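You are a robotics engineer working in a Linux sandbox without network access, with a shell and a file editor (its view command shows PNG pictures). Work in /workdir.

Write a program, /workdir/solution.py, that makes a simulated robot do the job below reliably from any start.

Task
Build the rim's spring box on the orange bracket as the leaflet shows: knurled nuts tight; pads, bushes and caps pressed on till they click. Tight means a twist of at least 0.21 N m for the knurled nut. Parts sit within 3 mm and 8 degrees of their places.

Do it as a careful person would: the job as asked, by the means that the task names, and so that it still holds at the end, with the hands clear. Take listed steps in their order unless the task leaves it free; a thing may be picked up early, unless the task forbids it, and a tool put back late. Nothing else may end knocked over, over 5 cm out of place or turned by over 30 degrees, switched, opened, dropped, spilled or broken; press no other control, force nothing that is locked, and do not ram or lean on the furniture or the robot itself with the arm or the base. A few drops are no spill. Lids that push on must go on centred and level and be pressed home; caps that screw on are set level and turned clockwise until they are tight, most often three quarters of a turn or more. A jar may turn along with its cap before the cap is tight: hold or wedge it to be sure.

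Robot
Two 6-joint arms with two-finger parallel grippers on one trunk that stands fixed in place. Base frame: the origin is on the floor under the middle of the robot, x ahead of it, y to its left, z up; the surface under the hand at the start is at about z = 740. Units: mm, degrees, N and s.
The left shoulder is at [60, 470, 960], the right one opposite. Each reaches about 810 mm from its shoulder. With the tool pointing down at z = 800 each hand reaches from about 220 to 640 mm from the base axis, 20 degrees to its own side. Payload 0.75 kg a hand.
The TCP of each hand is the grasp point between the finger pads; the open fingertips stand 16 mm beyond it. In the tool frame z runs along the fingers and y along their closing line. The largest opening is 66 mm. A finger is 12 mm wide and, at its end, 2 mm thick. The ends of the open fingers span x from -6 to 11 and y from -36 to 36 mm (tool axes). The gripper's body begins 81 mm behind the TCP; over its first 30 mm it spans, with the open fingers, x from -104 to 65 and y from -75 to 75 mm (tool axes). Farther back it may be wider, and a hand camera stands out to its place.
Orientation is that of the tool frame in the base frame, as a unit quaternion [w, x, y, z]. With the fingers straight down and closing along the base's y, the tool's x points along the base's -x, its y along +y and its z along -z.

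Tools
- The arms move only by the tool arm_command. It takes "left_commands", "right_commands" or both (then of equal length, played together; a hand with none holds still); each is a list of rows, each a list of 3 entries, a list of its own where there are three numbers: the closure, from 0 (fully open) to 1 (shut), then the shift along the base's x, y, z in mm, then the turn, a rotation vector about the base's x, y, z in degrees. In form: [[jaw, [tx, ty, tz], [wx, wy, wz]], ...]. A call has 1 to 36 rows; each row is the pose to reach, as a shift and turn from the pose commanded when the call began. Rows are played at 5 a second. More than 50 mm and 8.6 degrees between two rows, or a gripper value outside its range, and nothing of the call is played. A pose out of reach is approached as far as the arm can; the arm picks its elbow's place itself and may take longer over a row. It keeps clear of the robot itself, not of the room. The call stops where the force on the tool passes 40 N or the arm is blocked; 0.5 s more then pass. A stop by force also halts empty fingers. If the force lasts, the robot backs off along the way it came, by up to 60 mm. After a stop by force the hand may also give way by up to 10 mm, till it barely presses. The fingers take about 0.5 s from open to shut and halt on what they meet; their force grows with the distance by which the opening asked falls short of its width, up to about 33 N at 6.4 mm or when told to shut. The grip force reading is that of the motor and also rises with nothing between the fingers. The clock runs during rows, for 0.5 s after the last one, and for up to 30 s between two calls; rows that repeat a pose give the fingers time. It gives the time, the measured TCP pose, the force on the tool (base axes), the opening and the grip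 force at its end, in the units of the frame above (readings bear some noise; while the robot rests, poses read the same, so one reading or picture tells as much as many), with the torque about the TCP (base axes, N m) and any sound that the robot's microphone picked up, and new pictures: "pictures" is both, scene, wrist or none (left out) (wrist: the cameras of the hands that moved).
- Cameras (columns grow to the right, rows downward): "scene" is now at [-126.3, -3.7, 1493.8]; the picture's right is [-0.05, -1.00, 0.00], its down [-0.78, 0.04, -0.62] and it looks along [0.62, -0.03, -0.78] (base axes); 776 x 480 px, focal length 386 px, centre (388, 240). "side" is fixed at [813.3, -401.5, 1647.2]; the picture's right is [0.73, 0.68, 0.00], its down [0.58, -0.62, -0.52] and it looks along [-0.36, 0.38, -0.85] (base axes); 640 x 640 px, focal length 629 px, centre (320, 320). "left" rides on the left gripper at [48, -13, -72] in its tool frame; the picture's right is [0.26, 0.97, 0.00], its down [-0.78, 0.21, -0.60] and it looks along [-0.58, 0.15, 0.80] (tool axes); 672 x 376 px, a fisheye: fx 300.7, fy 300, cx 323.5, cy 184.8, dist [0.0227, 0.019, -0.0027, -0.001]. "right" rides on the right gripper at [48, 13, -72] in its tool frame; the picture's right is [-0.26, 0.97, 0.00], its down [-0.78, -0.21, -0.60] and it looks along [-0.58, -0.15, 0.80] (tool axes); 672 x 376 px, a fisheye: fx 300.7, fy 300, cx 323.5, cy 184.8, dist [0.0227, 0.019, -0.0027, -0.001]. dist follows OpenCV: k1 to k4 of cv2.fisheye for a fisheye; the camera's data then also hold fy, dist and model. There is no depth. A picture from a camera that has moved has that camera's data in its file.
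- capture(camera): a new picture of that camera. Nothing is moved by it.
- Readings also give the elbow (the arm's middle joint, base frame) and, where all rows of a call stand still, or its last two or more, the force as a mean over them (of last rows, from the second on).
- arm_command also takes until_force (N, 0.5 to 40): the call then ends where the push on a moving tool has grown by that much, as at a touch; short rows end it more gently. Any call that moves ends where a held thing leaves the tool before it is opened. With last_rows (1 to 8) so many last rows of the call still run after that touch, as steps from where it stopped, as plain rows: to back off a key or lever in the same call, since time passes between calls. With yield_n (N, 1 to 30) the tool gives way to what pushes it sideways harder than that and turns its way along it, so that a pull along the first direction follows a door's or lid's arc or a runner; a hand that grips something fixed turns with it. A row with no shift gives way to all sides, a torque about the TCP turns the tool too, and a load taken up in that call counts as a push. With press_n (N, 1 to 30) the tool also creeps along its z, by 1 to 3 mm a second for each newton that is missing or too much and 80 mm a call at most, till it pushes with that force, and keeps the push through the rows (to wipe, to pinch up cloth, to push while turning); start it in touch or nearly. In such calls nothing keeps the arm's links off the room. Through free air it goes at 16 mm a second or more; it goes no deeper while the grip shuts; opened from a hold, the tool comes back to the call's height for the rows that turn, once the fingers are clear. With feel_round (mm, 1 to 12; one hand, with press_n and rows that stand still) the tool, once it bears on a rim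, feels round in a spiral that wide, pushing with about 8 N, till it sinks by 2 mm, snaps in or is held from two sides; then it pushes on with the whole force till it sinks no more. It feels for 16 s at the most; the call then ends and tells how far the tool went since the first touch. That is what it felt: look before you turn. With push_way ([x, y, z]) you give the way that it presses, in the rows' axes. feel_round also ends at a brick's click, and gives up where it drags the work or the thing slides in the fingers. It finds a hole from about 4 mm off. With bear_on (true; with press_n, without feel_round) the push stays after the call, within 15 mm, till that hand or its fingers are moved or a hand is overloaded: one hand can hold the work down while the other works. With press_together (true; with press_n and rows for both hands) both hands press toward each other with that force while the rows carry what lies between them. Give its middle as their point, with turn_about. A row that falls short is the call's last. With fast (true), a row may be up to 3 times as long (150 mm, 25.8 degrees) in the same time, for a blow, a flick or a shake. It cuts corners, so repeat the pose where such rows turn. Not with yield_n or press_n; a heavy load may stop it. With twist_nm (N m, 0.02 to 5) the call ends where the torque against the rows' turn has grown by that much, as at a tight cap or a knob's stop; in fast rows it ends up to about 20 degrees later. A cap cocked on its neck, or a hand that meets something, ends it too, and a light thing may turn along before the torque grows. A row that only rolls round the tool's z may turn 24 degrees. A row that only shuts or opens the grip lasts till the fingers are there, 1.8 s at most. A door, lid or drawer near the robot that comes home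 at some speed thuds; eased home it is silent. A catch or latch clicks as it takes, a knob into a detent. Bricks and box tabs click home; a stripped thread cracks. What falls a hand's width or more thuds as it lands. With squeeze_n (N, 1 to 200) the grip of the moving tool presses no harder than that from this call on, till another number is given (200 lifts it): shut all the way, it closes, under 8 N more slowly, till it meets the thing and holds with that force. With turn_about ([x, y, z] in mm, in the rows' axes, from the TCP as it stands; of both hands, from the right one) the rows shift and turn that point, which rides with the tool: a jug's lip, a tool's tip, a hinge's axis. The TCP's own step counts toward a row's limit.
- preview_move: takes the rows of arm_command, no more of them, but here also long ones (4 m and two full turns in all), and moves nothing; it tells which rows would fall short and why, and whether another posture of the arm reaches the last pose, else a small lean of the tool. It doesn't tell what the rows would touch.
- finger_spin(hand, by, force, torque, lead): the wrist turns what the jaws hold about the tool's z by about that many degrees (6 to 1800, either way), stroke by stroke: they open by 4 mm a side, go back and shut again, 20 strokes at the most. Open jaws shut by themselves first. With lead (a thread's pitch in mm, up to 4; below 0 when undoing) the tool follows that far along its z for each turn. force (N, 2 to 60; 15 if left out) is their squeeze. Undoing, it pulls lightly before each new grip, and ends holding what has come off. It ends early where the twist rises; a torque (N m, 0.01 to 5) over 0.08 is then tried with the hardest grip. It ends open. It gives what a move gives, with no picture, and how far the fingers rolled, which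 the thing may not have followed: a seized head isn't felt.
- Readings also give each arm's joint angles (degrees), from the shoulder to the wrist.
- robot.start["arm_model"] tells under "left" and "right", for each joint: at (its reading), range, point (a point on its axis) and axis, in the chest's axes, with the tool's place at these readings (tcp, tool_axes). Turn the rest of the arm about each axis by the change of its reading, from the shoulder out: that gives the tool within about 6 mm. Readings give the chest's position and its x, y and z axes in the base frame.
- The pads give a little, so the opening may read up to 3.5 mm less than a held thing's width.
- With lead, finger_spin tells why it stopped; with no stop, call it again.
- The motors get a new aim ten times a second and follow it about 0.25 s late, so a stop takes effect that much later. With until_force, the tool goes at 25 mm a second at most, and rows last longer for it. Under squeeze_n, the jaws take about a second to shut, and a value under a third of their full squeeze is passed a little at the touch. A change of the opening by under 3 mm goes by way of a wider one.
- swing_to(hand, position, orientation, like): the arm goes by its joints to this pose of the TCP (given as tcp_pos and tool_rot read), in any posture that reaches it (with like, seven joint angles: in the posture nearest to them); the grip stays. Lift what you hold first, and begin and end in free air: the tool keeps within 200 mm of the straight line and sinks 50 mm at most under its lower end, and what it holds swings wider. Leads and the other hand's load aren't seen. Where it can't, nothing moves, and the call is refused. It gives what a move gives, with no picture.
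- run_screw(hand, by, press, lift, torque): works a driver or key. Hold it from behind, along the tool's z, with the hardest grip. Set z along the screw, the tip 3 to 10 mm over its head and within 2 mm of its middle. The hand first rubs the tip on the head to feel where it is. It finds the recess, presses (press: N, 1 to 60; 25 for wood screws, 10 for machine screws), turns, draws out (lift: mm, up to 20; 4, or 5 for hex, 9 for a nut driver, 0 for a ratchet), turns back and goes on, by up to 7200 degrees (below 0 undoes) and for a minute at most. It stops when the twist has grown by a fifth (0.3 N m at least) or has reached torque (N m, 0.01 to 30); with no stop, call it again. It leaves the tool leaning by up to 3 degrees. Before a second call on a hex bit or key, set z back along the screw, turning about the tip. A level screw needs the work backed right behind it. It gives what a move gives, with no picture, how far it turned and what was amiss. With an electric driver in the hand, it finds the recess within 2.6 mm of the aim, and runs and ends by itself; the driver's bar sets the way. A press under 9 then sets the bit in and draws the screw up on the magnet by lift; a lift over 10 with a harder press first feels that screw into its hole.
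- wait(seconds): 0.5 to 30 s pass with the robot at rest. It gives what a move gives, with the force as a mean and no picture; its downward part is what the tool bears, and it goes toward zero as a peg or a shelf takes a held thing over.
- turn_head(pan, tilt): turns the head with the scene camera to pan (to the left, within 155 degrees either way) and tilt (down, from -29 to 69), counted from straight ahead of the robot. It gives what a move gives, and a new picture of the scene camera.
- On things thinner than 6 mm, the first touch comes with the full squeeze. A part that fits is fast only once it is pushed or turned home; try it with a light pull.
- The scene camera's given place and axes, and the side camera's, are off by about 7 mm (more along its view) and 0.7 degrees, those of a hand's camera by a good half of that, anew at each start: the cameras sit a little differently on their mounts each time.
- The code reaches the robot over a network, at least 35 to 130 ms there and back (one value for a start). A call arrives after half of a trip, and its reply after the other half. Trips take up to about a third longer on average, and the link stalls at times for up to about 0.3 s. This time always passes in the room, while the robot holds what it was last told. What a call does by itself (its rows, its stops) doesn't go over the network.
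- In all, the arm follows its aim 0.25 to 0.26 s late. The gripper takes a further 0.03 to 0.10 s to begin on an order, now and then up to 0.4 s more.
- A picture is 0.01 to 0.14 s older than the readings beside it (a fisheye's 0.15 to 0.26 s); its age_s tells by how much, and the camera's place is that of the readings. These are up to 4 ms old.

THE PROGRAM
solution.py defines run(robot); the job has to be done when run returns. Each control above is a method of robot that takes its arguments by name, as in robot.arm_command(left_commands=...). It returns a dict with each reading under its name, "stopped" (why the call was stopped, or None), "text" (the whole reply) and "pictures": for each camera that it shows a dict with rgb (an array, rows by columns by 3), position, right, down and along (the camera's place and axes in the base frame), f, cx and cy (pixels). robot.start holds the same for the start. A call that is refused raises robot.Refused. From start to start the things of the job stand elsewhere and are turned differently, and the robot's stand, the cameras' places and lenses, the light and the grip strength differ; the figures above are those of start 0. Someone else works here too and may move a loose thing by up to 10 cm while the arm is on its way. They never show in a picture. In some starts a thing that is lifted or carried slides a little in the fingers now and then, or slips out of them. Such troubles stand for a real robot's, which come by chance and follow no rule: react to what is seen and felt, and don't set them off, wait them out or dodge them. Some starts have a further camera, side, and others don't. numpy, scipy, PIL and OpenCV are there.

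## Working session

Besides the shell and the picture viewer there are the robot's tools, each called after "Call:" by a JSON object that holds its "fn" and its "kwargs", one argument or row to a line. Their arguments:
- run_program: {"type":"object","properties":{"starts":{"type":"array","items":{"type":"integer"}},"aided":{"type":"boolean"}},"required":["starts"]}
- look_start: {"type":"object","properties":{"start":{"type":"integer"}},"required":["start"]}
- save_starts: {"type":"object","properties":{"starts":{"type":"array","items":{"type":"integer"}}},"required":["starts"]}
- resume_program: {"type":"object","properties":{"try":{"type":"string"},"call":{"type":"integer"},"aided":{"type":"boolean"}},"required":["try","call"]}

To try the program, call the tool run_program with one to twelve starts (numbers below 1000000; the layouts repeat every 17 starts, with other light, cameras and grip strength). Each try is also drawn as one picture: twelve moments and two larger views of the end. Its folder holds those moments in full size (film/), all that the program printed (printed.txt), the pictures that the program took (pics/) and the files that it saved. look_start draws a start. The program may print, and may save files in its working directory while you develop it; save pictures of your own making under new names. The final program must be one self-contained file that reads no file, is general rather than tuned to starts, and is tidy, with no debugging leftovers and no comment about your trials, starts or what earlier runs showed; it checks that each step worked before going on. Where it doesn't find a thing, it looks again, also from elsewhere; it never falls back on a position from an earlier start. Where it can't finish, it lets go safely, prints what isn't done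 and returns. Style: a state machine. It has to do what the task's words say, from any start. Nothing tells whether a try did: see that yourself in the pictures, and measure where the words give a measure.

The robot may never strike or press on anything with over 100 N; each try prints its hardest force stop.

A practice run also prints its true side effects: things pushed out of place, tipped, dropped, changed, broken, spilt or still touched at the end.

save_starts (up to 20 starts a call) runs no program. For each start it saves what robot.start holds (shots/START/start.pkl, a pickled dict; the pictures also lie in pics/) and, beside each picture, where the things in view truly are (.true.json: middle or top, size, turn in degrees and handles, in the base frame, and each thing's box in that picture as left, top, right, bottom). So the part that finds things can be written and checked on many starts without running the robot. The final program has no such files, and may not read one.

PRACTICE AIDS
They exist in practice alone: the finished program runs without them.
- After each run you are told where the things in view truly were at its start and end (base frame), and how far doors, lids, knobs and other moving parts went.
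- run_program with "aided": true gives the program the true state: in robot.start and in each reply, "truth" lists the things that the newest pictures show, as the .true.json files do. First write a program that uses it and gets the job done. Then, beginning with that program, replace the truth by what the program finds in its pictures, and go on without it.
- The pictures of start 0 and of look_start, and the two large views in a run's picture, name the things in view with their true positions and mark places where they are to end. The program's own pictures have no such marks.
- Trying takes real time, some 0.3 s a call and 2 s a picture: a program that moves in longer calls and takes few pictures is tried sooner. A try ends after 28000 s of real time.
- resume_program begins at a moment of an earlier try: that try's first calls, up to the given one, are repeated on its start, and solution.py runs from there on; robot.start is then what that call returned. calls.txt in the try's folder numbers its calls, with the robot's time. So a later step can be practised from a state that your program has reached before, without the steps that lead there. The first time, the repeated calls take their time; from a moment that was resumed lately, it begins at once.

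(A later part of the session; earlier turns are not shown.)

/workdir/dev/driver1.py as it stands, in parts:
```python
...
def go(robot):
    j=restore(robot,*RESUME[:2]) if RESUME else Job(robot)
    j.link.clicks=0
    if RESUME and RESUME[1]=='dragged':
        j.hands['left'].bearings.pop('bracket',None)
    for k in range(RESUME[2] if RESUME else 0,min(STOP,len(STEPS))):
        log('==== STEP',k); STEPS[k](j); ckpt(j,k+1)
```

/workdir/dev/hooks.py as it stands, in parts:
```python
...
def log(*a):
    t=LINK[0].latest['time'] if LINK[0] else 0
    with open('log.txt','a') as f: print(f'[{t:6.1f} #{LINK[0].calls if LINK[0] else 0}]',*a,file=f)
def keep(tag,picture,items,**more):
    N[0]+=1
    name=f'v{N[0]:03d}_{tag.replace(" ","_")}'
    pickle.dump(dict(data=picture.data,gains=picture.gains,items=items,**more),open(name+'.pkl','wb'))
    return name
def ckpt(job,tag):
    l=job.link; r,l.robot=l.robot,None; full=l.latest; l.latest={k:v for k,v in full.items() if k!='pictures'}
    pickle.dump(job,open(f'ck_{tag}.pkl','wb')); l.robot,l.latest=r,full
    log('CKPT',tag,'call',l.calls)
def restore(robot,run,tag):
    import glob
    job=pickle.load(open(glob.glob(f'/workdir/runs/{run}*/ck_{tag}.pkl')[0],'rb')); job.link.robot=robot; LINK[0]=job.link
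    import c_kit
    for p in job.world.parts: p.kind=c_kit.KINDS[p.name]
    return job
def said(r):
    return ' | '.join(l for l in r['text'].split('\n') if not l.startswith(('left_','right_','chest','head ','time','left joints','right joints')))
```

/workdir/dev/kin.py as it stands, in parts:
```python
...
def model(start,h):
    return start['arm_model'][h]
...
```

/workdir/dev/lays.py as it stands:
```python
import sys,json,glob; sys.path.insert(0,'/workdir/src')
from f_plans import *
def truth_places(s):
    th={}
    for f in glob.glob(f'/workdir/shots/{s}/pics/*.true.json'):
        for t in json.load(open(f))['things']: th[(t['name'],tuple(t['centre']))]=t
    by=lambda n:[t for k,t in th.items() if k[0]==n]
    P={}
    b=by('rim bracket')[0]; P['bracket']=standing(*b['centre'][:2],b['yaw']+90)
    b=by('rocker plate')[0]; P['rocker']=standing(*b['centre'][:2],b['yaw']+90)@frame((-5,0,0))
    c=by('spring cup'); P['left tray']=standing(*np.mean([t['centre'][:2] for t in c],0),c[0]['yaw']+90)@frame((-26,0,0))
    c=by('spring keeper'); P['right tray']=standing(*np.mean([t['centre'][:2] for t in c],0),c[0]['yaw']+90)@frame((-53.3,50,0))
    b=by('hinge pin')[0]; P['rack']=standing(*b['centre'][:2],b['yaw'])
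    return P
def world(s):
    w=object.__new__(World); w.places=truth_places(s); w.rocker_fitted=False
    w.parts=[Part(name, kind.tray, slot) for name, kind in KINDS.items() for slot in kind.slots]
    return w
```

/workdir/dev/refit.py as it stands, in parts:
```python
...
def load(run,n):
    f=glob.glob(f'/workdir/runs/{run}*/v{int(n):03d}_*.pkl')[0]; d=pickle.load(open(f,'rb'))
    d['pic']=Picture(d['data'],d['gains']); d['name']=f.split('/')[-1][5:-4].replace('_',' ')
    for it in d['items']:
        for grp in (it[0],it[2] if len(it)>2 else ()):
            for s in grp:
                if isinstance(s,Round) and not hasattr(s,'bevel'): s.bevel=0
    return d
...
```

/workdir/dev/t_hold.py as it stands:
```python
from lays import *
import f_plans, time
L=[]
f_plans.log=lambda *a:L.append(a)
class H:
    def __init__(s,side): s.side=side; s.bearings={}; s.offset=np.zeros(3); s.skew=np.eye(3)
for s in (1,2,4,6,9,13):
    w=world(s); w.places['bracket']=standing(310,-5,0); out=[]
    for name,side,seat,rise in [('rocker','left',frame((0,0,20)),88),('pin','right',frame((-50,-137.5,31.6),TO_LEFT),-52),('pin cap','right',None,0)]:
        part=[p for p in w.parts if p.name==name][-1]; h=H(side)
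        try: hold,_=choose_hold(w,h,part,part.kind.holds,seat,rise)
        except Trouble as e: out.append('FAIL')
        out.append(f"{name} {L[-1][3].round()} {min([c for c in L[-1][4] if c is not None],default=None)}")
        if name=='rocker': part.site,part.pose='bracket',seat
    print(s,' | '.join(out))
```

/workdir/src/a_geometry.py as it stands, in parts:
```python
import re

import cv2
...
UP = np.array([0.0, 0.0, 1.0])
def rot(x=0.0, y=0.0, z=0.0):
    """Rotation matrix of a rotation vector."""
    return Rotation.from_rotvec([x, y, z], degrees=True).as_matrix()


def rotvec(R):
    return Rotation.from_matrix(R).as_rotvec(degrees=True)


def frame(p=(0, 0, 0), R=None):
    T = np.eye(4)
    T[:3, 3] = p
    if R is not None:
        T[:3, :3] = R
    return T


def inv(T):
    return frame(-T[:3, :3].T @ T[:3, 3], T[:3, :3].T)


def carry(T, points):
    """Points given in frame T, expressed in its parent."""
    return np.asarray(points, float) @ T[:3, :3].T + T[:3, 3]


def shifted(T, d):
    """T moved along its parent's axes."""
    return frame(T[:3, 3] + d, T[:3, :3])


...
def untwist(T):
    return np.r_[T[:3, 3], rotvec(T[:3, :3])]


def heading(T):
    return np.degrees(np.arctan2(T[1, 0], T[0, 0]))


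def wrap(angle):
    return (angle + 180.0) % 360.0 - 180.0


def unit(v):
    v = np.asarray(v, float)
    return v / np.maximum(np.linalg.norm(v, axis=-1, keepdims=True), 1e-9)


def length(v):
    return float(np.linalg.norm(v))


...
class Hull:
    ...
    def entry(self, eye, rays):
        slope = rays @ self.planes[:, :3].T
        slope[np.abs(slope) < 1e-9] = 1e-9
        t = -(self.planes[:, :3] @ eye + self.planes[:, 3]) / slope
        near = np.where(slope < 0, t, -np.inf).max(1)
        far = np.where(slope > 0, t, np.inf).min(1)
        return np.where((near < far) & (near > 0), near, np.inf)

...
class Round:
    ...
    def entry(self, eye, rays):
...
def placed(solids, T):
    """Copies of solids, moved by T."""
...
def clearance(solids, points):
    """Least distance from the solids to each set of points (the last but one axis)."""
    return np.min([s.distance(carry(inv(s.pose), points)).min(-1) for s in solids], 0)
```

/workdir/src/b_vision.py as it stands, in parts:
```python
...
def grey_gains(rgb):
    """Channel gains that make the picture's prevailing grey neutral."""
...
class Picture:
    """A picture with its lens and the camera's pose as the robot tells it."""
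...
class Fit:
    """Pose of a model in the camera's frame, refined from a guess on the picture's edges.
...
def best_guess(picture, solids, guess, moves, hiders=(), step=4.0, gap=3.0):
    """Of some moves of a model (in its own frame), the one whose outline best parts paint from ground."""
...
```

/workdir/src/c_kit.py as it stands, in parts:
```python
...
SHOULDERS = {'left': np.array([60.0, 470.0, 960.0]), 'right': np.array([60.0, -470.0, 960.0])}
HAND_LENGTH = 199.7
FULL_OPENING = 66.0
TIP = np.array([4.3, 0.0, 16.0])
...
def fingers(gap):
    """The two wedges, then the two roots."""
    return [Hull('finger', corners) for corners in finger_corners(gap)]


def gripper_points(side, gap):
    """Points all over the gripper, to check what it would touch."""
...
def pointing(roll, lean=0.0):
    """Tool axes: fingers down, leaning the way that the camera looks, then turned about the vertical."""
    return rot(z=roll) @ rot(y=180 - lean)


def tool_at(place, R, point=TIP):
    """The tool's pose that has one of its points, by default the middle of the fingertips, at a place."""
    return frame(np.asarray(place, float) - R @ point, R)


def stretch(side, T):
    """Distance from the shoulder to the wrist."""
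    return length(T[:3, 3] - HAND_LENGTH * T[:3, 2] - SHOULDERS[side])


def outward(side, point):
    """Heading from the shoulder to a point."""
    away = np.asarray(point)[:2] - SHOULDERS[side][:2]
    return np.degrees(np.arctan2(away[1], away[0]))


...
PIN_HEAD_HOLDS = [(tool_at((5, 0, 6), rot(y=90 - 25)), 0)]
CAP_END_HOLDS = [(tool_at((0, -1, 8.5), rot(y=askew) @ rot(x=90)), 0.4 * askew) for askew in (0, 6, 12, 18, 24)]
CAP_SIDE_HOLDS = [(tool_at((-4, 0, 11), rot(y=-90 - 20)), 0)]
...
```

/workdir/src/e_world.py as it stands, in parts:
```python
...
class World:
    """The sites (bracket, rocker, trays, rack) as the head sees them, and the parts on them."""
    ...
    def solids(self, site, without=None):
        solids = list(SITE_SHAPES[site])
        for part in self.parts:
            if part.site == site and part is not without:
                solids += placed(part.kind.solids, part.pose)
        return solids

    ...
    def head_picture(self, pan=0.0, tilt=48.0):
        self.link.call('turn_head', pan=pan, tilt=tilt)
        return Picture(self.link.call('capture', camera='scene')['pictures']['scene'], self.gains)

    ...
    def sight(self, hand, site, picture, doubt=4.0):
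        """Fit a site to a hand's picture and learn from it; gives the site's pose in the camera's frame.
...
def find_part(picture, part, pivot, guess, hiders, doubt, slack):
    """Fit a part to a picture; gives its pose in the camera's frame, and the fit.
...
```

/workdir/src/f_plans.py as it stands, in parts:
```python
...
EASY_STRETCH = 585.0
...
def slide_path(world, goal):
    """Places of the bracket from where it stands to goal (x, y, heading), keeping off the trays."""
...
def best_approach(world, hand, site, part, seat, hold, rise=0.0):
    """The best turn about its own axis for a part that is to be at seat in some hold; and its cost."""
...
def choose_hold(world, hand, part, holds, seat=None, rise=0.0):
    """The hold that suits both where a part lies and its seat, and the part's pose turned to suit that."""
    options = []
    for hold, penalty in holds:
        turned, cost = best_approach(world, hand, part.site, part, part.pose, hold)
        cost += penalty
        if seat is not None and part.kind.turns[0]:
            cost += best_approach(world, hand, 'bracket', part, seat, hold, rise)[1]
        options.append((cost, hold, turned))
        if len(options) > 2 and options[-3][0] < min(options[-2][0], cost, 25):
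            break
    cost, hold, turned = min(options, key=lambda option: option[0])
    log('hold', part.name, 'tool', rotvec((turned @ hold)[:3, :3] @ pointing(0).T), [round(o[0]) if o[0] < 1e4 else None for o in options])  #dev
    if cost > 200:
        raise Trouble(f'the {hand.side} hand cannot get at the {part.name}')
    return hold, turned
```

```bash
cd /workdir
cat > src/d_arm.py <<'EOF'
from c_kit import *  #dev

# ----------------------------------------------------------------------------
# Arms
# ----------------------------------------------------------------------------

FULL_STRETCH = 600.0
CARRY_Z = 925.0
PARKING = {'left': (350.0, 350.0, 1000.0), 'right': (400.0, -350.0, 1000.0)}
# For each joint: by how many degrees its command must lead before it moves, by how many its
# stops scatter, and how soft it is beside the others.
DEAD_BAND = np.array([0.06, 0.8, 0.45, 0.28, 0.15, 0.1])
SCATTER = np.array([0.1, 0.08, 0.12, 0.12, 0.14, 0.1])
SOFTNESS = np.array([1.0, 1.0, 1.0, 3.0, 3.0, 3.0])


class Trouble(Exception):
    """A step did not work out."""


class Link:
    """The robot, its latest readings and the number of clicks that it has heard."""

    def __init__(self, robot):
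        self.robot = robot
        self.latest = robot.start
        self.clicks = 0
        LINK[0] = self; self.calls = 0  #dev

    def call(self, control, **arguments):
        self.calls += 1  #dev
        try:
            reply = getattr(self.robot, control)(**arguments)
        except self.robot.Refused as refusal:
            raise Trouble(f'{control} was refused: {refusal}') from None
        if 'time' in reply:
            self.latest = reply
        if said(reply).strip() and control != 'capture': log('SAID', said(reply))  #dev
        self.clicks += bool(re.search('snap|click', str(reply.get('heard'))))
        return reply


class Chain:
    """An arm's six joints, from the model that the robot gives."""

    def __init__(self, model, chest):
        self.used = np.linalg.norm(model['axis'], axis=1) > 0.5
        self.zero = np.array(model['at'])[self.used]
        self.points = np.array(model['point'])[self.used] + chest
        self.axes = unit(model['axis'])[self.used]
        axes = Rotation.from_matrix(np.transpose(model['tool_axes']))
        self.tool = frame(np.add(model['tcp'], chest), axes.as_matrix())

    def forward(self, angles, point=(0, 0, 0)):
        """The tool's pose, and how one of its points shifts and turns for a degree of each joint."""
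        turns = Rotation.from_rotvec(self.axes * (angles - self.zero)[:, None], degrees=True).as_matrix()
        T, pivots, axes = np.eye(4), [], []
        for pivot, axis, R in zip(self.points, self.axes, turns):
            pivots.append(carry(T, pivot))
            axes.append(T[:3, :3] @ axis)
            T = T @ frame(pivot - R @ pivot, R)
        T = T @ self.tool
        return T, np.c_[np.radians(np.cross(axes, carry(T, point) - pivots)), axes].T

    def pose(self, angles):
        return self.forward(angles)[0]

    def solve(self, goal, angles):
        """Joint angles, near those given, that put the tool at goal."""
        for _ in range(30):
            T, slopes = self.forward(angles)
            step = np.linalg.solve(slopes.T @ slopes + 0.01 * np.eye(6), slopes.T @ offset_of(goal, T))
            angles = angles + step * min(1, 15 / max(np.abs(step).max(), 1e-9))
            if np.abs(step).max() < 0.003:
                break
        return np.r_[angles[:5], wrap(angles[5])]


def raised(T, height=CARRY_Z):
    return shifted(T, max(height - T[2, 3], 0) * UP)


class Arm:
    """One arm, steered joint by joint in the frame of its own readings.

    Each joint's command leads its goal by the joint's dead band, in the way that it is to go,
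    and by its sag, which is learnt from the moves through free air.
    """

    def __init__(self, link, side):
        self.link, self.side = link, side
        self.chain = Chain(link.latest['arm_model'][side], link.latest['chest position'])
        self.command = self.angles
        self.sag = np.zeros(6)
        self.opening = FULL_OPENING

    def reading(self, name):
        return self.link.latest[f'{self.side}_{name}']

    @property
    def pose(self):
        w, x, y, z = self.reading('tool_rot')
        return frame(self.reading('tcp_pos'), Rotation.from_quat([x, y, z, w]).as_matrix())

    @property
    def angles(self):
        return self.chain.solve(self.pose, np.array(self.reading('joint angles'))[self.chain.used])

    @property
    def gap(self):
        return self.reading('finger_gap')

    def within_reach(self, T):
        """T, drawn in toward the shoulder if the arm is too short for it."""
        wrist = T[:3, 3] - HAND_LENGTH * T[:3, 2] - SHOULDERS[self.side]
        excess = length(wrist[:2]) - np.sqrt(max(FULL_STRETCH ** 2 - wrist[2] ** 2, 0))
        return shifted(T, -max(excess, 0) * unit(wrist * [1, 1, 0]))

    def play(self, commands, **options):
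        """Send a row for each set of joint commands, and more where they lie far apart."""
        jaw = float(np.clip(1 - self.opening / FULL_OPENING, 0, 1))
        rows, last = [], self.command
        for command in commands:
            step = offset_of(self.chain.pose(command), self.chain.pose(last))
            rows += list(np.linspace(last, command, int(max(length(step[:3]) / 46, length(step[3:]) / 8.2)) + 2)[1:])
            last = command
        while rows:
            count = 36 if np.ptp([row[5] for row in rows]) < 120 else 20
            batch, rows, start = rows[:count], rows[count:], self.chain.pose(self.command)
            steps = [offset_of(self.chain.pose(row), start).tolist() for row in batch]
            sent = {f'{self.side}_commands': [[jaw, step[:3], step[3:]] for step in steps]}
            stopped = self.link.call('arm_command', **sent, **options)['stopped']
            self.command = self.angles if stopped else batch[-1]
            if stopped:
                raise Trouble(f'the {self.side} arm was stopped: {stopped}')

    def drive(self, path, learn):
        """Lead the joints through a list of angles; learn is the share of the miss put down to sag."""
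        start = last = self.angles
        lead, commands, moved = self.command - start, [], np.zeros(6, bool)
        for angles in path:
            moving = np.abs(angles - last) > 0.004
            lead = np.where(moving, self.sag + DEAD_BAND * np.sign(angles - last), lead)
            commands.append(angles + lead)
            last, moved = angles, moved | moving
        taken_up = self.command + 0.85 * (commands[0] - path[0] + start - self.command)
        self.play([taken_up, *commands, commands[-1]])
        self.sag = self.sag + learn * moved * (last - self.angles)

    def move(self, *stops, pace=36.0, learn=1.0):
        """Go along straight lines through some poses, by at most pace mm a row."""
        last, path = self.pose, [self.angles]
        for stop in stops:
            step = offset_of(stop, last)
            count = int(max(length(step[:3]) / pace, length(step[3:]) / 7)) + 1
            for k in range(count):
                path.append(self.chain.solve(self.within_reach(between(last, stop, (k + 1) / count)), path[-1]))
            last = stop
        self.drive(path[1:], learn)

    def travel(self, goal):
        """Go up, over everything on the table, and come down on a pose."""
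        first, last = self.within_reach(raised(self.pose)), self.within_reach(raised(goal))
        halfway = self.chain.pose((self.angles + self.chain.solve(last, self.angles)) / 2)
        self.move(first, frame((first[:3, 3] + last[:3, 3]) / 2, halfway[:3, :3]), last, goal)

    def park(self):
        spot = frame(PARKING[self.side], pointing(0))
        if length(self.pose[:3, 3] - spot[:3, 3]) > 25:
            self.travel(spot)

    def step(self, goal, point=TIP, way=UP, learn=0.7):
        """Make a short move with just those joints that promise a point of the tool the least miss.

        A miss along way counts for less than one across it.
        """
        angles = self.angles
        slopes = self.chain.forward(angles, point)[1]
        effect = np.vstack([(np.eye(3) - 0.4 * np.outer(way, way)) @ slopes[:3], 0.7 * slopes[3:]])
        wanted = self.chain.solve(self.within_reach(goal), angles) - angles
        options = []
        for moving in itertools.product((False, True), repeat=6):
            change = np.zeros(6)
            change[list(moving)] = np.linalg.lstsq(effect[:, moving], effect @ wanted, rcond=None)[0]
            take_up = self.sag + DEAD_BAND * np.sign(change) - (self.command - angles)
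            scatter = (SCATTER + 0.1 * np.abs(take_up)) * moving
            options.append((np.sum((effect @ (wanted - change)) ** 2) + np.sum((effect * scatter) ** 2), change))
        change = min(options, key=lambda option: option[0])[1]
        if change.any():
            count = int(length(slopes[:3] @ change) / 5) + 1
            self.drive([angles + change * (k + 1) / count for k in range(count)], learn)
        log('    step', change.round(2).tolist(), carry(self.pose, point) - carry(goal, point), rotvec(self.pose[:3, :3] @ goal[:3, :3].T))  #dev
        return change.any()

    def settle(self, goal, within, short, point=TIP, way=UP):
        """Step toward a pose till a point of the tool misses by no more than within across a way, short along it."""
        for _ in range(7):
            miss = carry(self.pose, point) - carry(goal, point)
            tilt = length(offset_of(goal, self.pose)[3:])
            if length(np.cross(miss, way)) < within and abs(miss @ way) < short and tilt < 1.2 + within:
                return
            if not self.step(goal, point, way):
                return

    def push(self, way, amount, point=TIP):
        """Push harder along a way, by so many mm of the arm's give; gives the force that way."""
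        slopes = way @ self.chain.forward(self.angles, point)[1][:3]
        change = amount * SOFTNESS * slopes / (SOFTNESS * slopes @ slopes)
        self.play([self.command + change * share for share in (0.33, 0.67, 1, 1)])
        return -way @ self.reading('force')

    def relax(self):
        """Stay where the arm is, without pushing on anything."""
        self.play(list(np.linspace(self.command, self.angles + self.sag, 4)[1:]))

    def jaws(self, opening, rows=3, **options):
        self.opening = opening
        self.play([self.command] * rows, **options)


class Hand(Arm):
    """An arm with its camera, what it holds, and what it knows of where things are."""

    def __init__(self, link, side):
        super().__init__(link, side)
        data = link.latest['pictures'][side]
        self.gains = grey_gains(data['rgb'])
        self.told_mount = inv(Picture(data, self.gains).told) @ self.pose
        self.mount = self.told_mount
        self.skew = np.eye(3)
        self.offset = np.zeros(3)
        self.bearings = {}
        self.load = None

    def photograph(self):
        return Picture(self.link.call('capture', camera=self.side)['pictures'][self.side], self.gains)

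    def fingers_in_view(self):
        return placed(fingers(self.gap), self.mount)

    def in_view(self):
        """The fingers and what they hold, in the camera's frame."""
        held = placed(self.load.kind.solids, self.mount @ self.load.pose) if self.load else []
        return self.fingers_in_view() + held

    def calibrate(self):
        """Find how the camera really sits, from the outline of the open fingers."""
        picture = self.photograph()
        shape = fingers(FULL_OPENING)
        moves = [frame((x, y, z)) for x in range(-12, 13, 2) for y in range(-10, 11, 2) for z in range(-14, 15, 2)]
        guess, _ = best_guess(picture, shape[:2], self.told_mount, moves, placed(shape[2:], self.told_mount))
        fit = Fit(picture, shape[:2], guess, (5, 5, 5, 0.35, 0.35, 0.35), placed(shape[2:], guess),
                  reaches=(8, 6, 4, 3), step=1.0)
        self.mount = fit.pose
        log(self.side, 'mount', untwist(inv(self.told_mount) @ fit.pose), round(fit.share, 2), keep('cal', picture, [(shape, fit.pose)]))  #dev
        return fit.share > 0.75


class Bearing:
    """How one hand's readings relate to a site: where it stands, and how the tool is skewed there."""

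    def __init__(self, place, skew):
        self.place, self.skew, self.known = place, skew, False

    def local(self, read):
        return inv(self.place) @ frame(read[:3, 3], self.skew @ read[:3, :3])

    def read(self, local):
        T = self.place @ local
        return frame(T[:3, 3], self.skew.T @ T[:3, :3])

    def learn(self, read, local):
        """Take in that the tool is at local while it reads as read."""
        whole = local[:3, :3] @ read[:3, :3].T
        turn = heading(self.skew) - heading(whole)
        trusted = not self.known and abs(wrap(turn - heading(self.place))) < 6
        level = rot(z=heading(self.place) if trusted else turn)
        self.known = True
        self.skew = level @ whole
        self.place = frame(read[:3, 3] - level @ local[:3, 3], level)
EOF
python3 - <<'EOF'
s=open('/workdir/src/a_geometry.py').read()
s=s.replace("import re\n","import itertools\nimport re\n",1)
s=s.replace('''def heading(T):''','''def offset_of(goal, T):
    """The shift and turn, in the parent's axes, that take T to goal."""
    return np.r_[goal[:3, 3] - T[:3, 3], rotvec(goal[:3, :3] @ T[:3, :3].T)]


def between(a, b, share):
    step = offset_of(b, a) * share
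    return frame(a[:3, 3] + step[:3], rot(*step[3:]) @ a[:3, :3])


def heading(T):''',1)
open('/workdir/src/a_geometry.py','w').write(s)
s=open('/workdir/src/c_kit.py').read()
s=s.replace("CAP_END_HOLDS = [(tool_at((0, -1, 8.5), rot(y=askew) @ rot(x=90)), 0.4 * askew) for askew in (0, 6, 12, 18, 24)]",
"CAP_END_HOLDS = [(tool_at((0, -1, 8.5), rot(x=90 + askew)), 0.6 * abs(askew)) for askew in (0, 6, -6, 12, -12, 18, -18, 24, -24)]")
open('/workdir/src/c_kit.py','w').write(s)
s=open('/workdir/src/f_plans.py').read()
s=s.replace("""        if len(options) > 2 and options[-3][0] < min(options[-2][0], cost, 25):
""","""        if len(options) > 2 and options[-3][0] < min(options[-2][0], cost, 15):
""")
open('/workdir/src/f_plans.py','w').write(s)
EOF
cd dev && sed -i 's/for s in (1,2,4,6,9,13)/for s in range(17)/' t_hold.py && python3 t_hold.py
```

```text
0 rocker [  5.  -5. -90.] 23 | pin [-19. -19.  89.] 9 | pin cap [  0. -42.   0.] 13
1 rocker [ 13. -13. -89.] 44 | pin [-19. -19.  89.] 8 | pin cap [ 11. -48.   5.] 25
2 rocker [ 14. -14. -89.] 48 | pin [-28. -28.  87.] 13 | pin cap [  0. -54.   0.] 18
3 rocker [ 11. -11. -90.] 37 | pin [-5. -5. 90.] 5 | pin cap [ 0. -6.  0.] 3
4 rocker [  9.  -9. -90.] 38 | pin [-24. -24.  88.] 11 | pin cap [ 17. -48.   8.] 26
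5 rocker [  9.  -9. -90.] 34 | pin [-24. -24.  88.] 15 | pin cap [ 11. -48.   5.] 22
6 rocker [  9.  -9. -90.] 37 | pin [-24. -24.  88.] 14 | pin cap [ 11. -48.   5.] 24
7 rocker [  5.  -5. -90.] 23 | pin [-19. -19.  89.] 9 | pin cap [  6. -30.   2.] 18
8 rocker [ 13. -13. -89.] 46 | pin [-24. -24.  88.] 11 | pin cap [ -6. -48.  -3.] 20
9 rocker [  8.  -8. -90.] 33 | pin [-19. -19.  89.] 10 | pin cap [ 11. -48.   5.] 22
10 rocker [  6.  -6. -90.] 26 | pin [-9. -9. 90.] 6 | pin cap [  0. -18.   0.] 5
11 rocker [  9.  -9. -90.] 34 | pin [-19. -19.  89.] 10 | pin cap [  0. -54.   0.] 18
12 rocker [  8.  -8. -90.] 33 | pin [-24. -24.  88.] 11 | pin cap [  0. -54.   0.] 18
13 rocker [ 13. -13. -89.] 45 | pin [-24. -24.  88.] 11 | pin cap [  0. -54.   0.] 20
14 rocker [  8.  -8. -90.] 30 | pin [-19. -19.  89.] 9 | pin cap [  0. -36.   0.] 10
15 rocker [  9.  -9. -90.] 35 | pin [-19. -19.  89.] 10 | pin cap [  0. -30.   0.] 8
16 rocker [  9.  -9. -90.] 34 | pin [ 0. -0. 90.] 4 | pin cap [  0. -12.   0.] 4
```

```bash
cd /workdir && cat > src/g_job.py <<'EOF'
from f_plans import *  #dev

LEFT_SPOT = (295.0, 42.0, 0.0)
WORK_SPOT = (310.0, -5.0, 0.0)
# Where to aim, try after try, when a part meets the rim of its seat.
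FEELS = [(0, 0), (0, 0)] + [tuple(rot(z=135 * k)[:2, 0] * (1.3 + 0.15 * k)) for k in range(8)]


class Job:
    def __init__(self, robot):
        self.link = Link(robot)
        self.hands = {side: Hand(self.link, side) for side in SHOULDERS}
        self.world = World(self.link)

    def look(self, hand, site, doubt=4.0):
        picture = hand.photograph()
        seen = self.world.sight(hand, site, picture, doubt)
        if seen is None:
            raise Trouble(f'the {site} is not where it was')
        return picture, seen

    def survey(self):
        for hand in self.hands.values():
            hand.park()
        return self.world.survey(self.world.head_picture())

    def drag(self, goal):
        world = self.world
        place = world.places['bracket']
        options = []
        for side, way in (('left', 1), ('right', -1)):
            for lean in range(0, 50, 3):
                grip = tool_at((-50, 52 * way, 27), pointing(0, lean))
                if stretch(side, place @ grip) < EASY_STRETCH:
                    options.append((lean, side, way, grip))
                    break
        lean, side, way, grip = min(options, key=lambda option: option[0])
        hand = self.hands[side]
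        log('drag', side, lean)  #dev
        hand.bearings.pop('bracket', None)
        bearing = world.bearing(hand, 'bracket')
        hand.opening = 36
        hand.travel(bearing.read(shifted(grip, (-20, 0, 85))))
        self.look(hand, 'bracket', 30)
        hand.move(bearing.read(shifted(grip, (0, 0, 38))))
        self.look(hand, 'bracket')
        hand.move(bearing.read(shifted(grip, 5 * UP)), pace=12)
        hand.settle(bearing.read(grip), 2.0, 2.0)
        hand.jaws(0, squeeze_n=200)
        log('gap', hand.gap)  #dev
        self.look(hand, 'bracket')
        hand.offset = bearing.place[:3, 3] - place[:3, 3]
        log('offset', hand.offset)  #dev
        body = gripper_points(side, 36)
        path = [p for p in slide_path(world, goal) if clearance(ROOM[1:], carry(p @ grip, body)) > 14]
        held, sag = inv(bearing.place) @ hand.pose, hand.sag
        for want in path + path[-1:]:
            want = shifted(want, hand.offset)
            now = hand.pose @ inv(held)
            level = frame(now[:3, 3] * [1, 1, 0] + bearing.place[2, 3] * UP, rot(z=heading(now)))
            hand.move(want @ inv(bearing.place) @ level @ held, pace=8, learn=0.5)
            now = hand.pose @ inv(held)
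            bearing.place = frame(now[:3, 3], rot(z=heading(now)))
            self.look(hand, 'bracket', 8)
            log('lag', want[:2, 3], offset_of(want, bearing.place), 'sag', hand.sag - sag)  #dev
        hand.sag = sag
        hand.relax()
        hand.jaws(36)
        hand.move(shifted(hand.pose, 30 * UP), pace=10)
        hand.park()

    def get_bearing(self, hand, site, point):
        """Have a first look at a site from well above, if this hand has not seen it yet."""
        bearing = self.world.bearing(hand, site)
        if not bearing.known:
            target = carry(bearing.place, point)
            views = [tool_at(target + 100 * UP, pointing(outward(hand.side, target), lean)) for lean in (10, 25, 35)]
            hand.travel(next((v for v in views if stretch(hand.side, v) < FULL_STRETCH + 15), views[-1]))
            self.look(hand, site, 30)
        return bearing

    def pick(self, hand, part, holds, seat=None, rise=0.0, width=None):
        world, site, width = self.world, part.site, width or part.kind.width
        hand.opening = width + 22
        bearing = self.get_bearing(hand, site, carry(part.pose @ holds[0][0], TIP))
        hold, part.pose = choose_hold(world, hand, part, holds, seat, rise)
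        hand.travel(bearing.read(shifted(part.pose @ hold, 42 * UP)))
        picture, seen = self.look(hand, site, 8)
        if site != part.name:
            pivot = inv(part.pose) @ frame(carry(part.pose @ hold, TIP))
            hiders = hand.in_view() + placed(world.solids(site, part), seen)
            turn = 2.0 if abs(part.pose[2, 2]) < 0.5 else 0.0
            found, fit = find_part(picture, part, pivot, seen @ part.pose, hiders, (6, 6, 0, 0, 0, 0),
                                   (4, 4, 0.3, turn / 2, turn / 2, turn))
            if fit.share < 0.4:
                raise Trouble(f'the {part.name} is not where it was')
            part.pose = inv(seen) @ found
        hand.settle(bearing.read(shifted(part.pose @ hold, 34 * UP)), 4.0, 15.0)
        hand.move(bearing.read(shifted(part.pose @ hold, 4 * UP)), pace=12)
        hand.settle(bearing.read(part.pose @ hold), 1.2, 1.0)
        hand.jaws(0, rows=5, squeeze_n=30)
        log('gap', hand.gap, hand.reading('gripper_force'))  #dev
        if not -4 < hand.gap - width < 3 or hand.gap < 2:
            raise Trouble(f'the {part.name} was missed')
        lying, part.site, hand.load = part.pose, hand.side, part

        def take_over(tool):
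            off = carry(inv(tool) @ lying @ hold, TIP) - TIP
            part.pose = frame(off * [1, 0, 1]) @ inv(hold)
            log('  off', off)  #dev

        take_over(bearing.local(hand.pose))
        if site != part.name:
            picture, seen = self.look(hand, site)
            take_over(inv(seen) @ hand.mount)
            self.weigh_up(hand, picture, 0.3)
        hand.move(shifted(hand.pose, 15 * UP), pace=6)

    def weigh_up(self, hand, picture, slip):
        """Measure how the part sits in the fingers; slip is how far it may have slid in them."""
        part = hand.load
        if hand.gap < part.kind.width - 4 or hand.gap < 2:
            raise Trouble(f'the {part.name} has left the fingers')
        pivot = inv(part.pose) @ frame(TIP - [0, 0, 4])
        long = part.name in ('rocker', 'pin')
        swing = 2 * slip if part.name == 'rocker' else 0
        slack = (1 + slip, 0.2 + swing / 5, slip, 0.3 + swing, slip + long, 0.3 + long)
        best = 0.35
        for doubt in ((0,) * 6, (3 + slip, 0, 1.5 + slip, swing, 2 * slip * long, 0)):
            found, fit = find_part(picture, part, pivot, hand.mount @ part.pose, hand.fingers_in_view(), doubt, slack)
            if fit.share > best:
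                best, pose = fit.share + 0.1, inv(hand.mount) @ found
            if best > 0.8:
                break
        if best > 0.35:
            part.pose = pose

    def tool_for(self, hand, seat, rise=0.0):
        """The tool's reading that has the held part so far along its axis from a seat."""
        return self.world.bearing(hand, 'bracket').read(seat @ frame(rise * UP) @ inv(hand.load.pose))

    def off_seat(self, hand, seat):
        """Where the held part is in its seat's frame, by the readings."""
        return inv(seat) @ self.world.bearing(hand, 'bracket').local(hand.pose) @ hand.load.pose

    def axis(self, hand, seat):
        return self.world.bearing(hand, 'bracket').place[:3, :3] @ seat[:3, 2]

    def view(self, hand, doubt=4.0, slip=0.3):
        picture, _ = self.look(hand, 'bracket', doubt)
        self.weigh_up(hand, picture, slip)

    def carry_to(self, hand, seat, rise):
        """Bring the held part near the start of its way to the seat; gives the seat, turned to suit the hand."""
        world, part = self.world, hand.load
        seat, cost = best_approach(world, hand, 'bracket', part, seat, inv(part.pose), rise)
        log('place', rotvec((seat @ inv(part.pose))[:3, :3] @ pointing(0).T), round(cost))  #dev
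        known = world.bearing(hand, 'bracket').known
        hand.travel(shifted(self.tool_for(hand, seat, rise + 12 * np.sign(rise)), (15 if known else 30) * UP))
        self.view(hand, 8 if known else 30, 2.0)
        return seat

    def line_up(self, hand, seat, rise, nose=0.0):
        """Set the held part's nose just before the entry."""
        for gap, within in ((6, 1.5), (2.5, 0.6), (2.5, 0.7), (2.5, 0.9)):
            point = carry(hand.load.pose, nose * UP)
            hand.settle(self.tool_for(hand, seat, rise + gap * np.sign(rise)), within - 0.1, 0.5 * gap,
                        point, self.axis(hand, seat))
            self.view(hand)
            off = self.off_seat(hand, seat)
            miss = carry(off, nose * UP)
            log('line up', miss, rotvec(off[:3, :3]))  #dev
            if gap < 3 and length(miss[:2]) < within + 0.1:
                return

    def feed(self, hand, seat, rise, nose=0.0):
        """Move the held part along its axis to so far from the seat; gives where it got to."""
        hand.step(self.tool_for(hand, seat, rise), carry(hand.load.pose, nose * UP), self.axis(hand, seat), learn=0)
        off = self.off_seat(hand, seat)
        log('feed', round(rise, 1), off[:3, 3], rotvec(off[:3, :3]), hand.reading('force'))  #dev
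        return off[2, 3]

    def push(self, hand, seat, rise, amount):
        force = hand.push(-np.sign(rise) * self.axis(hand, seat), amount, hand.load.pose[:3, 3])
        off = self.off_seat(hand, seat)
        log('push', amount, round(force, 1), off[:3, 3], rotvec(off[:3, :3]), hand.reading('force'))  #dev
        return force

    def engage(self, hand, seat, rise, nose=0.0):
        """Get the held part past the entry of its seat."""
        out, clicks = np.sign(rise), self.link.clicks

        def entered():
            return (rise - self.off_seat(hand, seat)[2, 3]) * out > 2.5 or self.link.clicks > clicks

        for aside in FEELS:
            aim = seat @ frame((*aside, 0))
            self.line_up(hand, aim, rise, nose)
            self.feed(hand, aim, rise - 4.5 * out, nose)
            if not entered():
                self.push(hand, aim, rise, 5)
            if entered():
                return
            self.view(hand); log('MISSED at', self.off_seat(hand, seat)[:3, 3])  #dev
            hand.relax()
            self.feed(hand, aim, rise + 6 * out, nose)
        raise Trouble(f'the {hand.load.name} does not go on')

    def slide(self, hand, seat, end, nose=0.0):
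        """Lead the engaged part on to so far from the seat; gives how far short it stays."""
        at = self.off_seat(hand, seat)[2, 3]
        way = np.sign(end - at)
        for stop in np.linspace(at, end, int(abs(end - at) / 22) + 2)[1:]:
            at = self.feed(hand, seat, stop, nose)
            if (stop - at) * way > 7:
                break
        return (end - at) * way

    def press_home(self, hand, seat, rise, clicks):
        """Push till the part clicks."""
        for _ in range(7):
            if self.link.clicks > clicks or self.push(hand, seat, rise, 5) > 30:
                break
        hand.relax()
        return self.link.clicks > clicks

    def let_go(self, hand, seat):
        part = hand.load
        hand.relax()
        hand.jaws(part.kind.width + 9, squeeze_n=200)
        part.site, part.pose, hand.load = 'bracket', seat, None

    def inspect(self, hand, part, lift=40):
        hand.move(shifted(hand.pose, lift * UP), pace=12)
        picture, seen = self.look(hand, 'bracket')
        hiders = hand.in_view() + placed(self.world.solids('bracket', part), seen)
        found, fit = find_part(picture, part, frame(), seen @ part.pose, hiders, (1.5, 1.5, 6, 0, 0, 0), (1, 1, 4, 2, 2, 1))
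        log('INSPECT', part.name, untwist(inv(seen @ part.pose) @ found), round(fit.share, 2))  #dev
EOF
cat > solution.py <<'EOF'
import sys; sys.path.insert(0,'/workdir/src')
from g_job import *
import traceback
RESUME=None
STOP=8
def run(robot):
    try: go(robot)
    except Exception: log(traceback.format_exc())
def bring(j,spot):
    w=j.world
    for k in range(3):
        p=w.places['bracket']
        if length(p[:2,3]-spot[:2])<12 and abs(heading(p))<5: break
        j.drag(spot); j.survey()
    for h in j.hands.values(): h.bearings.pop('bracket',None)
def first(j,name): return [p for p in j.world.parts if p.name==name and p.site!='bracket'][0]
def put(j,side,name,xy,z,rise,snap=False,end=-2):
    h=j.hands[side]; part=first(j,name); seat=frame((*xy,z)); clicks=j.link.clicks
    j.pick(h,part,part.kind.holds,seat,rise)
    if name=='rocker':
        h.move(shifted(h.pose,45*UP),pace=8); log('gap',h.gap)
        j.weigh_up(h,h.photograph(),4); j.weigh_up(h,h.photograph(),1)
    seat=j.carry_to(h,seat,rise)
    j.engage(h,seat,rise)
    if j.link.clicks==clicks: log('short',j.slide(h,seat,end))
    if snap: log('clicked',j.press_home(h,seat,rise,clicks))
    j.view(h,4,2); log('at',untwist(j.off_seat(h,seat)))
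    j.let_go(h,seat); j.inspect(h,part)
def start(j):
    for h in j.hands.values(): h.park()
    for h in j.hands.values(): h.calibrate()
    j.survey()
STEPS=[start,lambda j:bring(j,LEFT_SPOT),
  lambda j:put(j,'left','bush',CORNER_HOLES[0],0,4,True),lambda j:put(j,'left','bush',CORNER_HOLES[1],0,4,True),
  lambda j:put(j,'left','pad',PEGS[0],4,8,True),lambda j:put(j,'left','pad',PEGS[1],4,8,True),
  lambda j:bring(j,WORK_SPOT),lambda j:put(j,'left','rocker',(0,0),20,88)]
def go(robot):
    j=restore(robot,*RESUME[:2]) if RESUME else Job(robot)
    for k in range(RESUME[2] if RESUME else 0,min(STOP,len(STEPS))):
        log('==== STEP',k); STEPS[k](j); ckpt(j,k+1)
EOF
python3 -c "
import sys; sys.path.insert(0,'.'); import solution"
```

```text
(no output)
```

Call:
{"fn": "run_program", "kwargs": {
  "starts": [0]
}}

```text
start 0: the program ran to its end; ended at 382 s after 270 calls; force stops 1, the hardest at 40 N; side effects: sb rocker is still touched; picture: runs/015_start0/film.png
truly, at the start (base frame, mm): rim bracket middle [587.0, 13.0, 794.0], turned -82.0 degrees; rocker plate middle [647.0, 245.0, 754.0], turned -95.0 degrees; hinge pin middle [671.0, -267.0, 770.0], turned 0.0 degrees; spring cup middle [471.0, 290.0, 757.0], turned -117.0 degrees; coil spring middle [574.0, -196.0, 774.0], turned -99.0 degrees; spring keeper middle [559.0, -295.0, 758.0], turned -99.0 degrees; keeper washer middle [521.0, -188.0, 761.0], turned -99.0 degrees; spring cup middle [448.0, 245.0, 757.0], turned -117.0 degrees; coil spring middle [566.0, -245.0, 774.0], turned -29.0 degrees; spring keeper middle [551.0, -344.0, 758.0], turned -99.0 degrees; keeper washer middle [514.0, -238.0, 761.0], turned -99.0 degrees; pin cap middle [670.0, -147.0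, 770.0], turned 0.0 degrees; bump pad middle [447.0, 358.0, 760.0], turned -117.0 degrees; mounting bush middle [402.0, 269.0, 759.0], turned -117.0 degrees; knurled nut middle [507.0, -287.0, 758.0], turned -99.0 degrees; thread cap middle [463.0, -230.0, 759.0], turned -99.0 degrees
truly, at the end (base frame, mm): rim bracket middle [304.0, -9.0, 794.0], turned -88.0 degrees; rocker plate middle [626.0, 254.0, 770.0], turned -94.0 degrees; hinge pin middle [671.0, -267.0, 770.0], turned 0.0 degrees; spring cup middle [471.0, 289.0, 757.0], turned -117.0 degrees; coil spring middle [574.0, -196.0, 774.0], turned -99.0 degrees; spring keeper middle [559.0, -295.0, 758.0], turned -99.0 degrees; keeper washer middle [521.0, -188.0, 761.0], turned -99.0 degrees; spring cup middle [448.0, 245.0, 757.0], turned -117.0 degrees; coil spring middle [566.0, -245.0, 774.0], turned -29.0 degrees; spring keeper middle [551.0, -344.0, 758.0], turned -99.0 degrees; keeper washer middle [514.0, -238.0, 761.0], turned -99.0 degrees; pin cap middle [670.0, -147.0, 770.0], turned 0.0 degrees; bump pad middle [363.0, -38.0, 753.0], turned 79.0 degrees; mounting bush middle [351.0, -82.0, 748.0], turned -129.0 degrees; knurled nut middle [507.0, -287.0, 758.0], turned -99.0 degrees; thread cap middle [463.0, -230.0, 759.0], turned -99.0 degrees
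```

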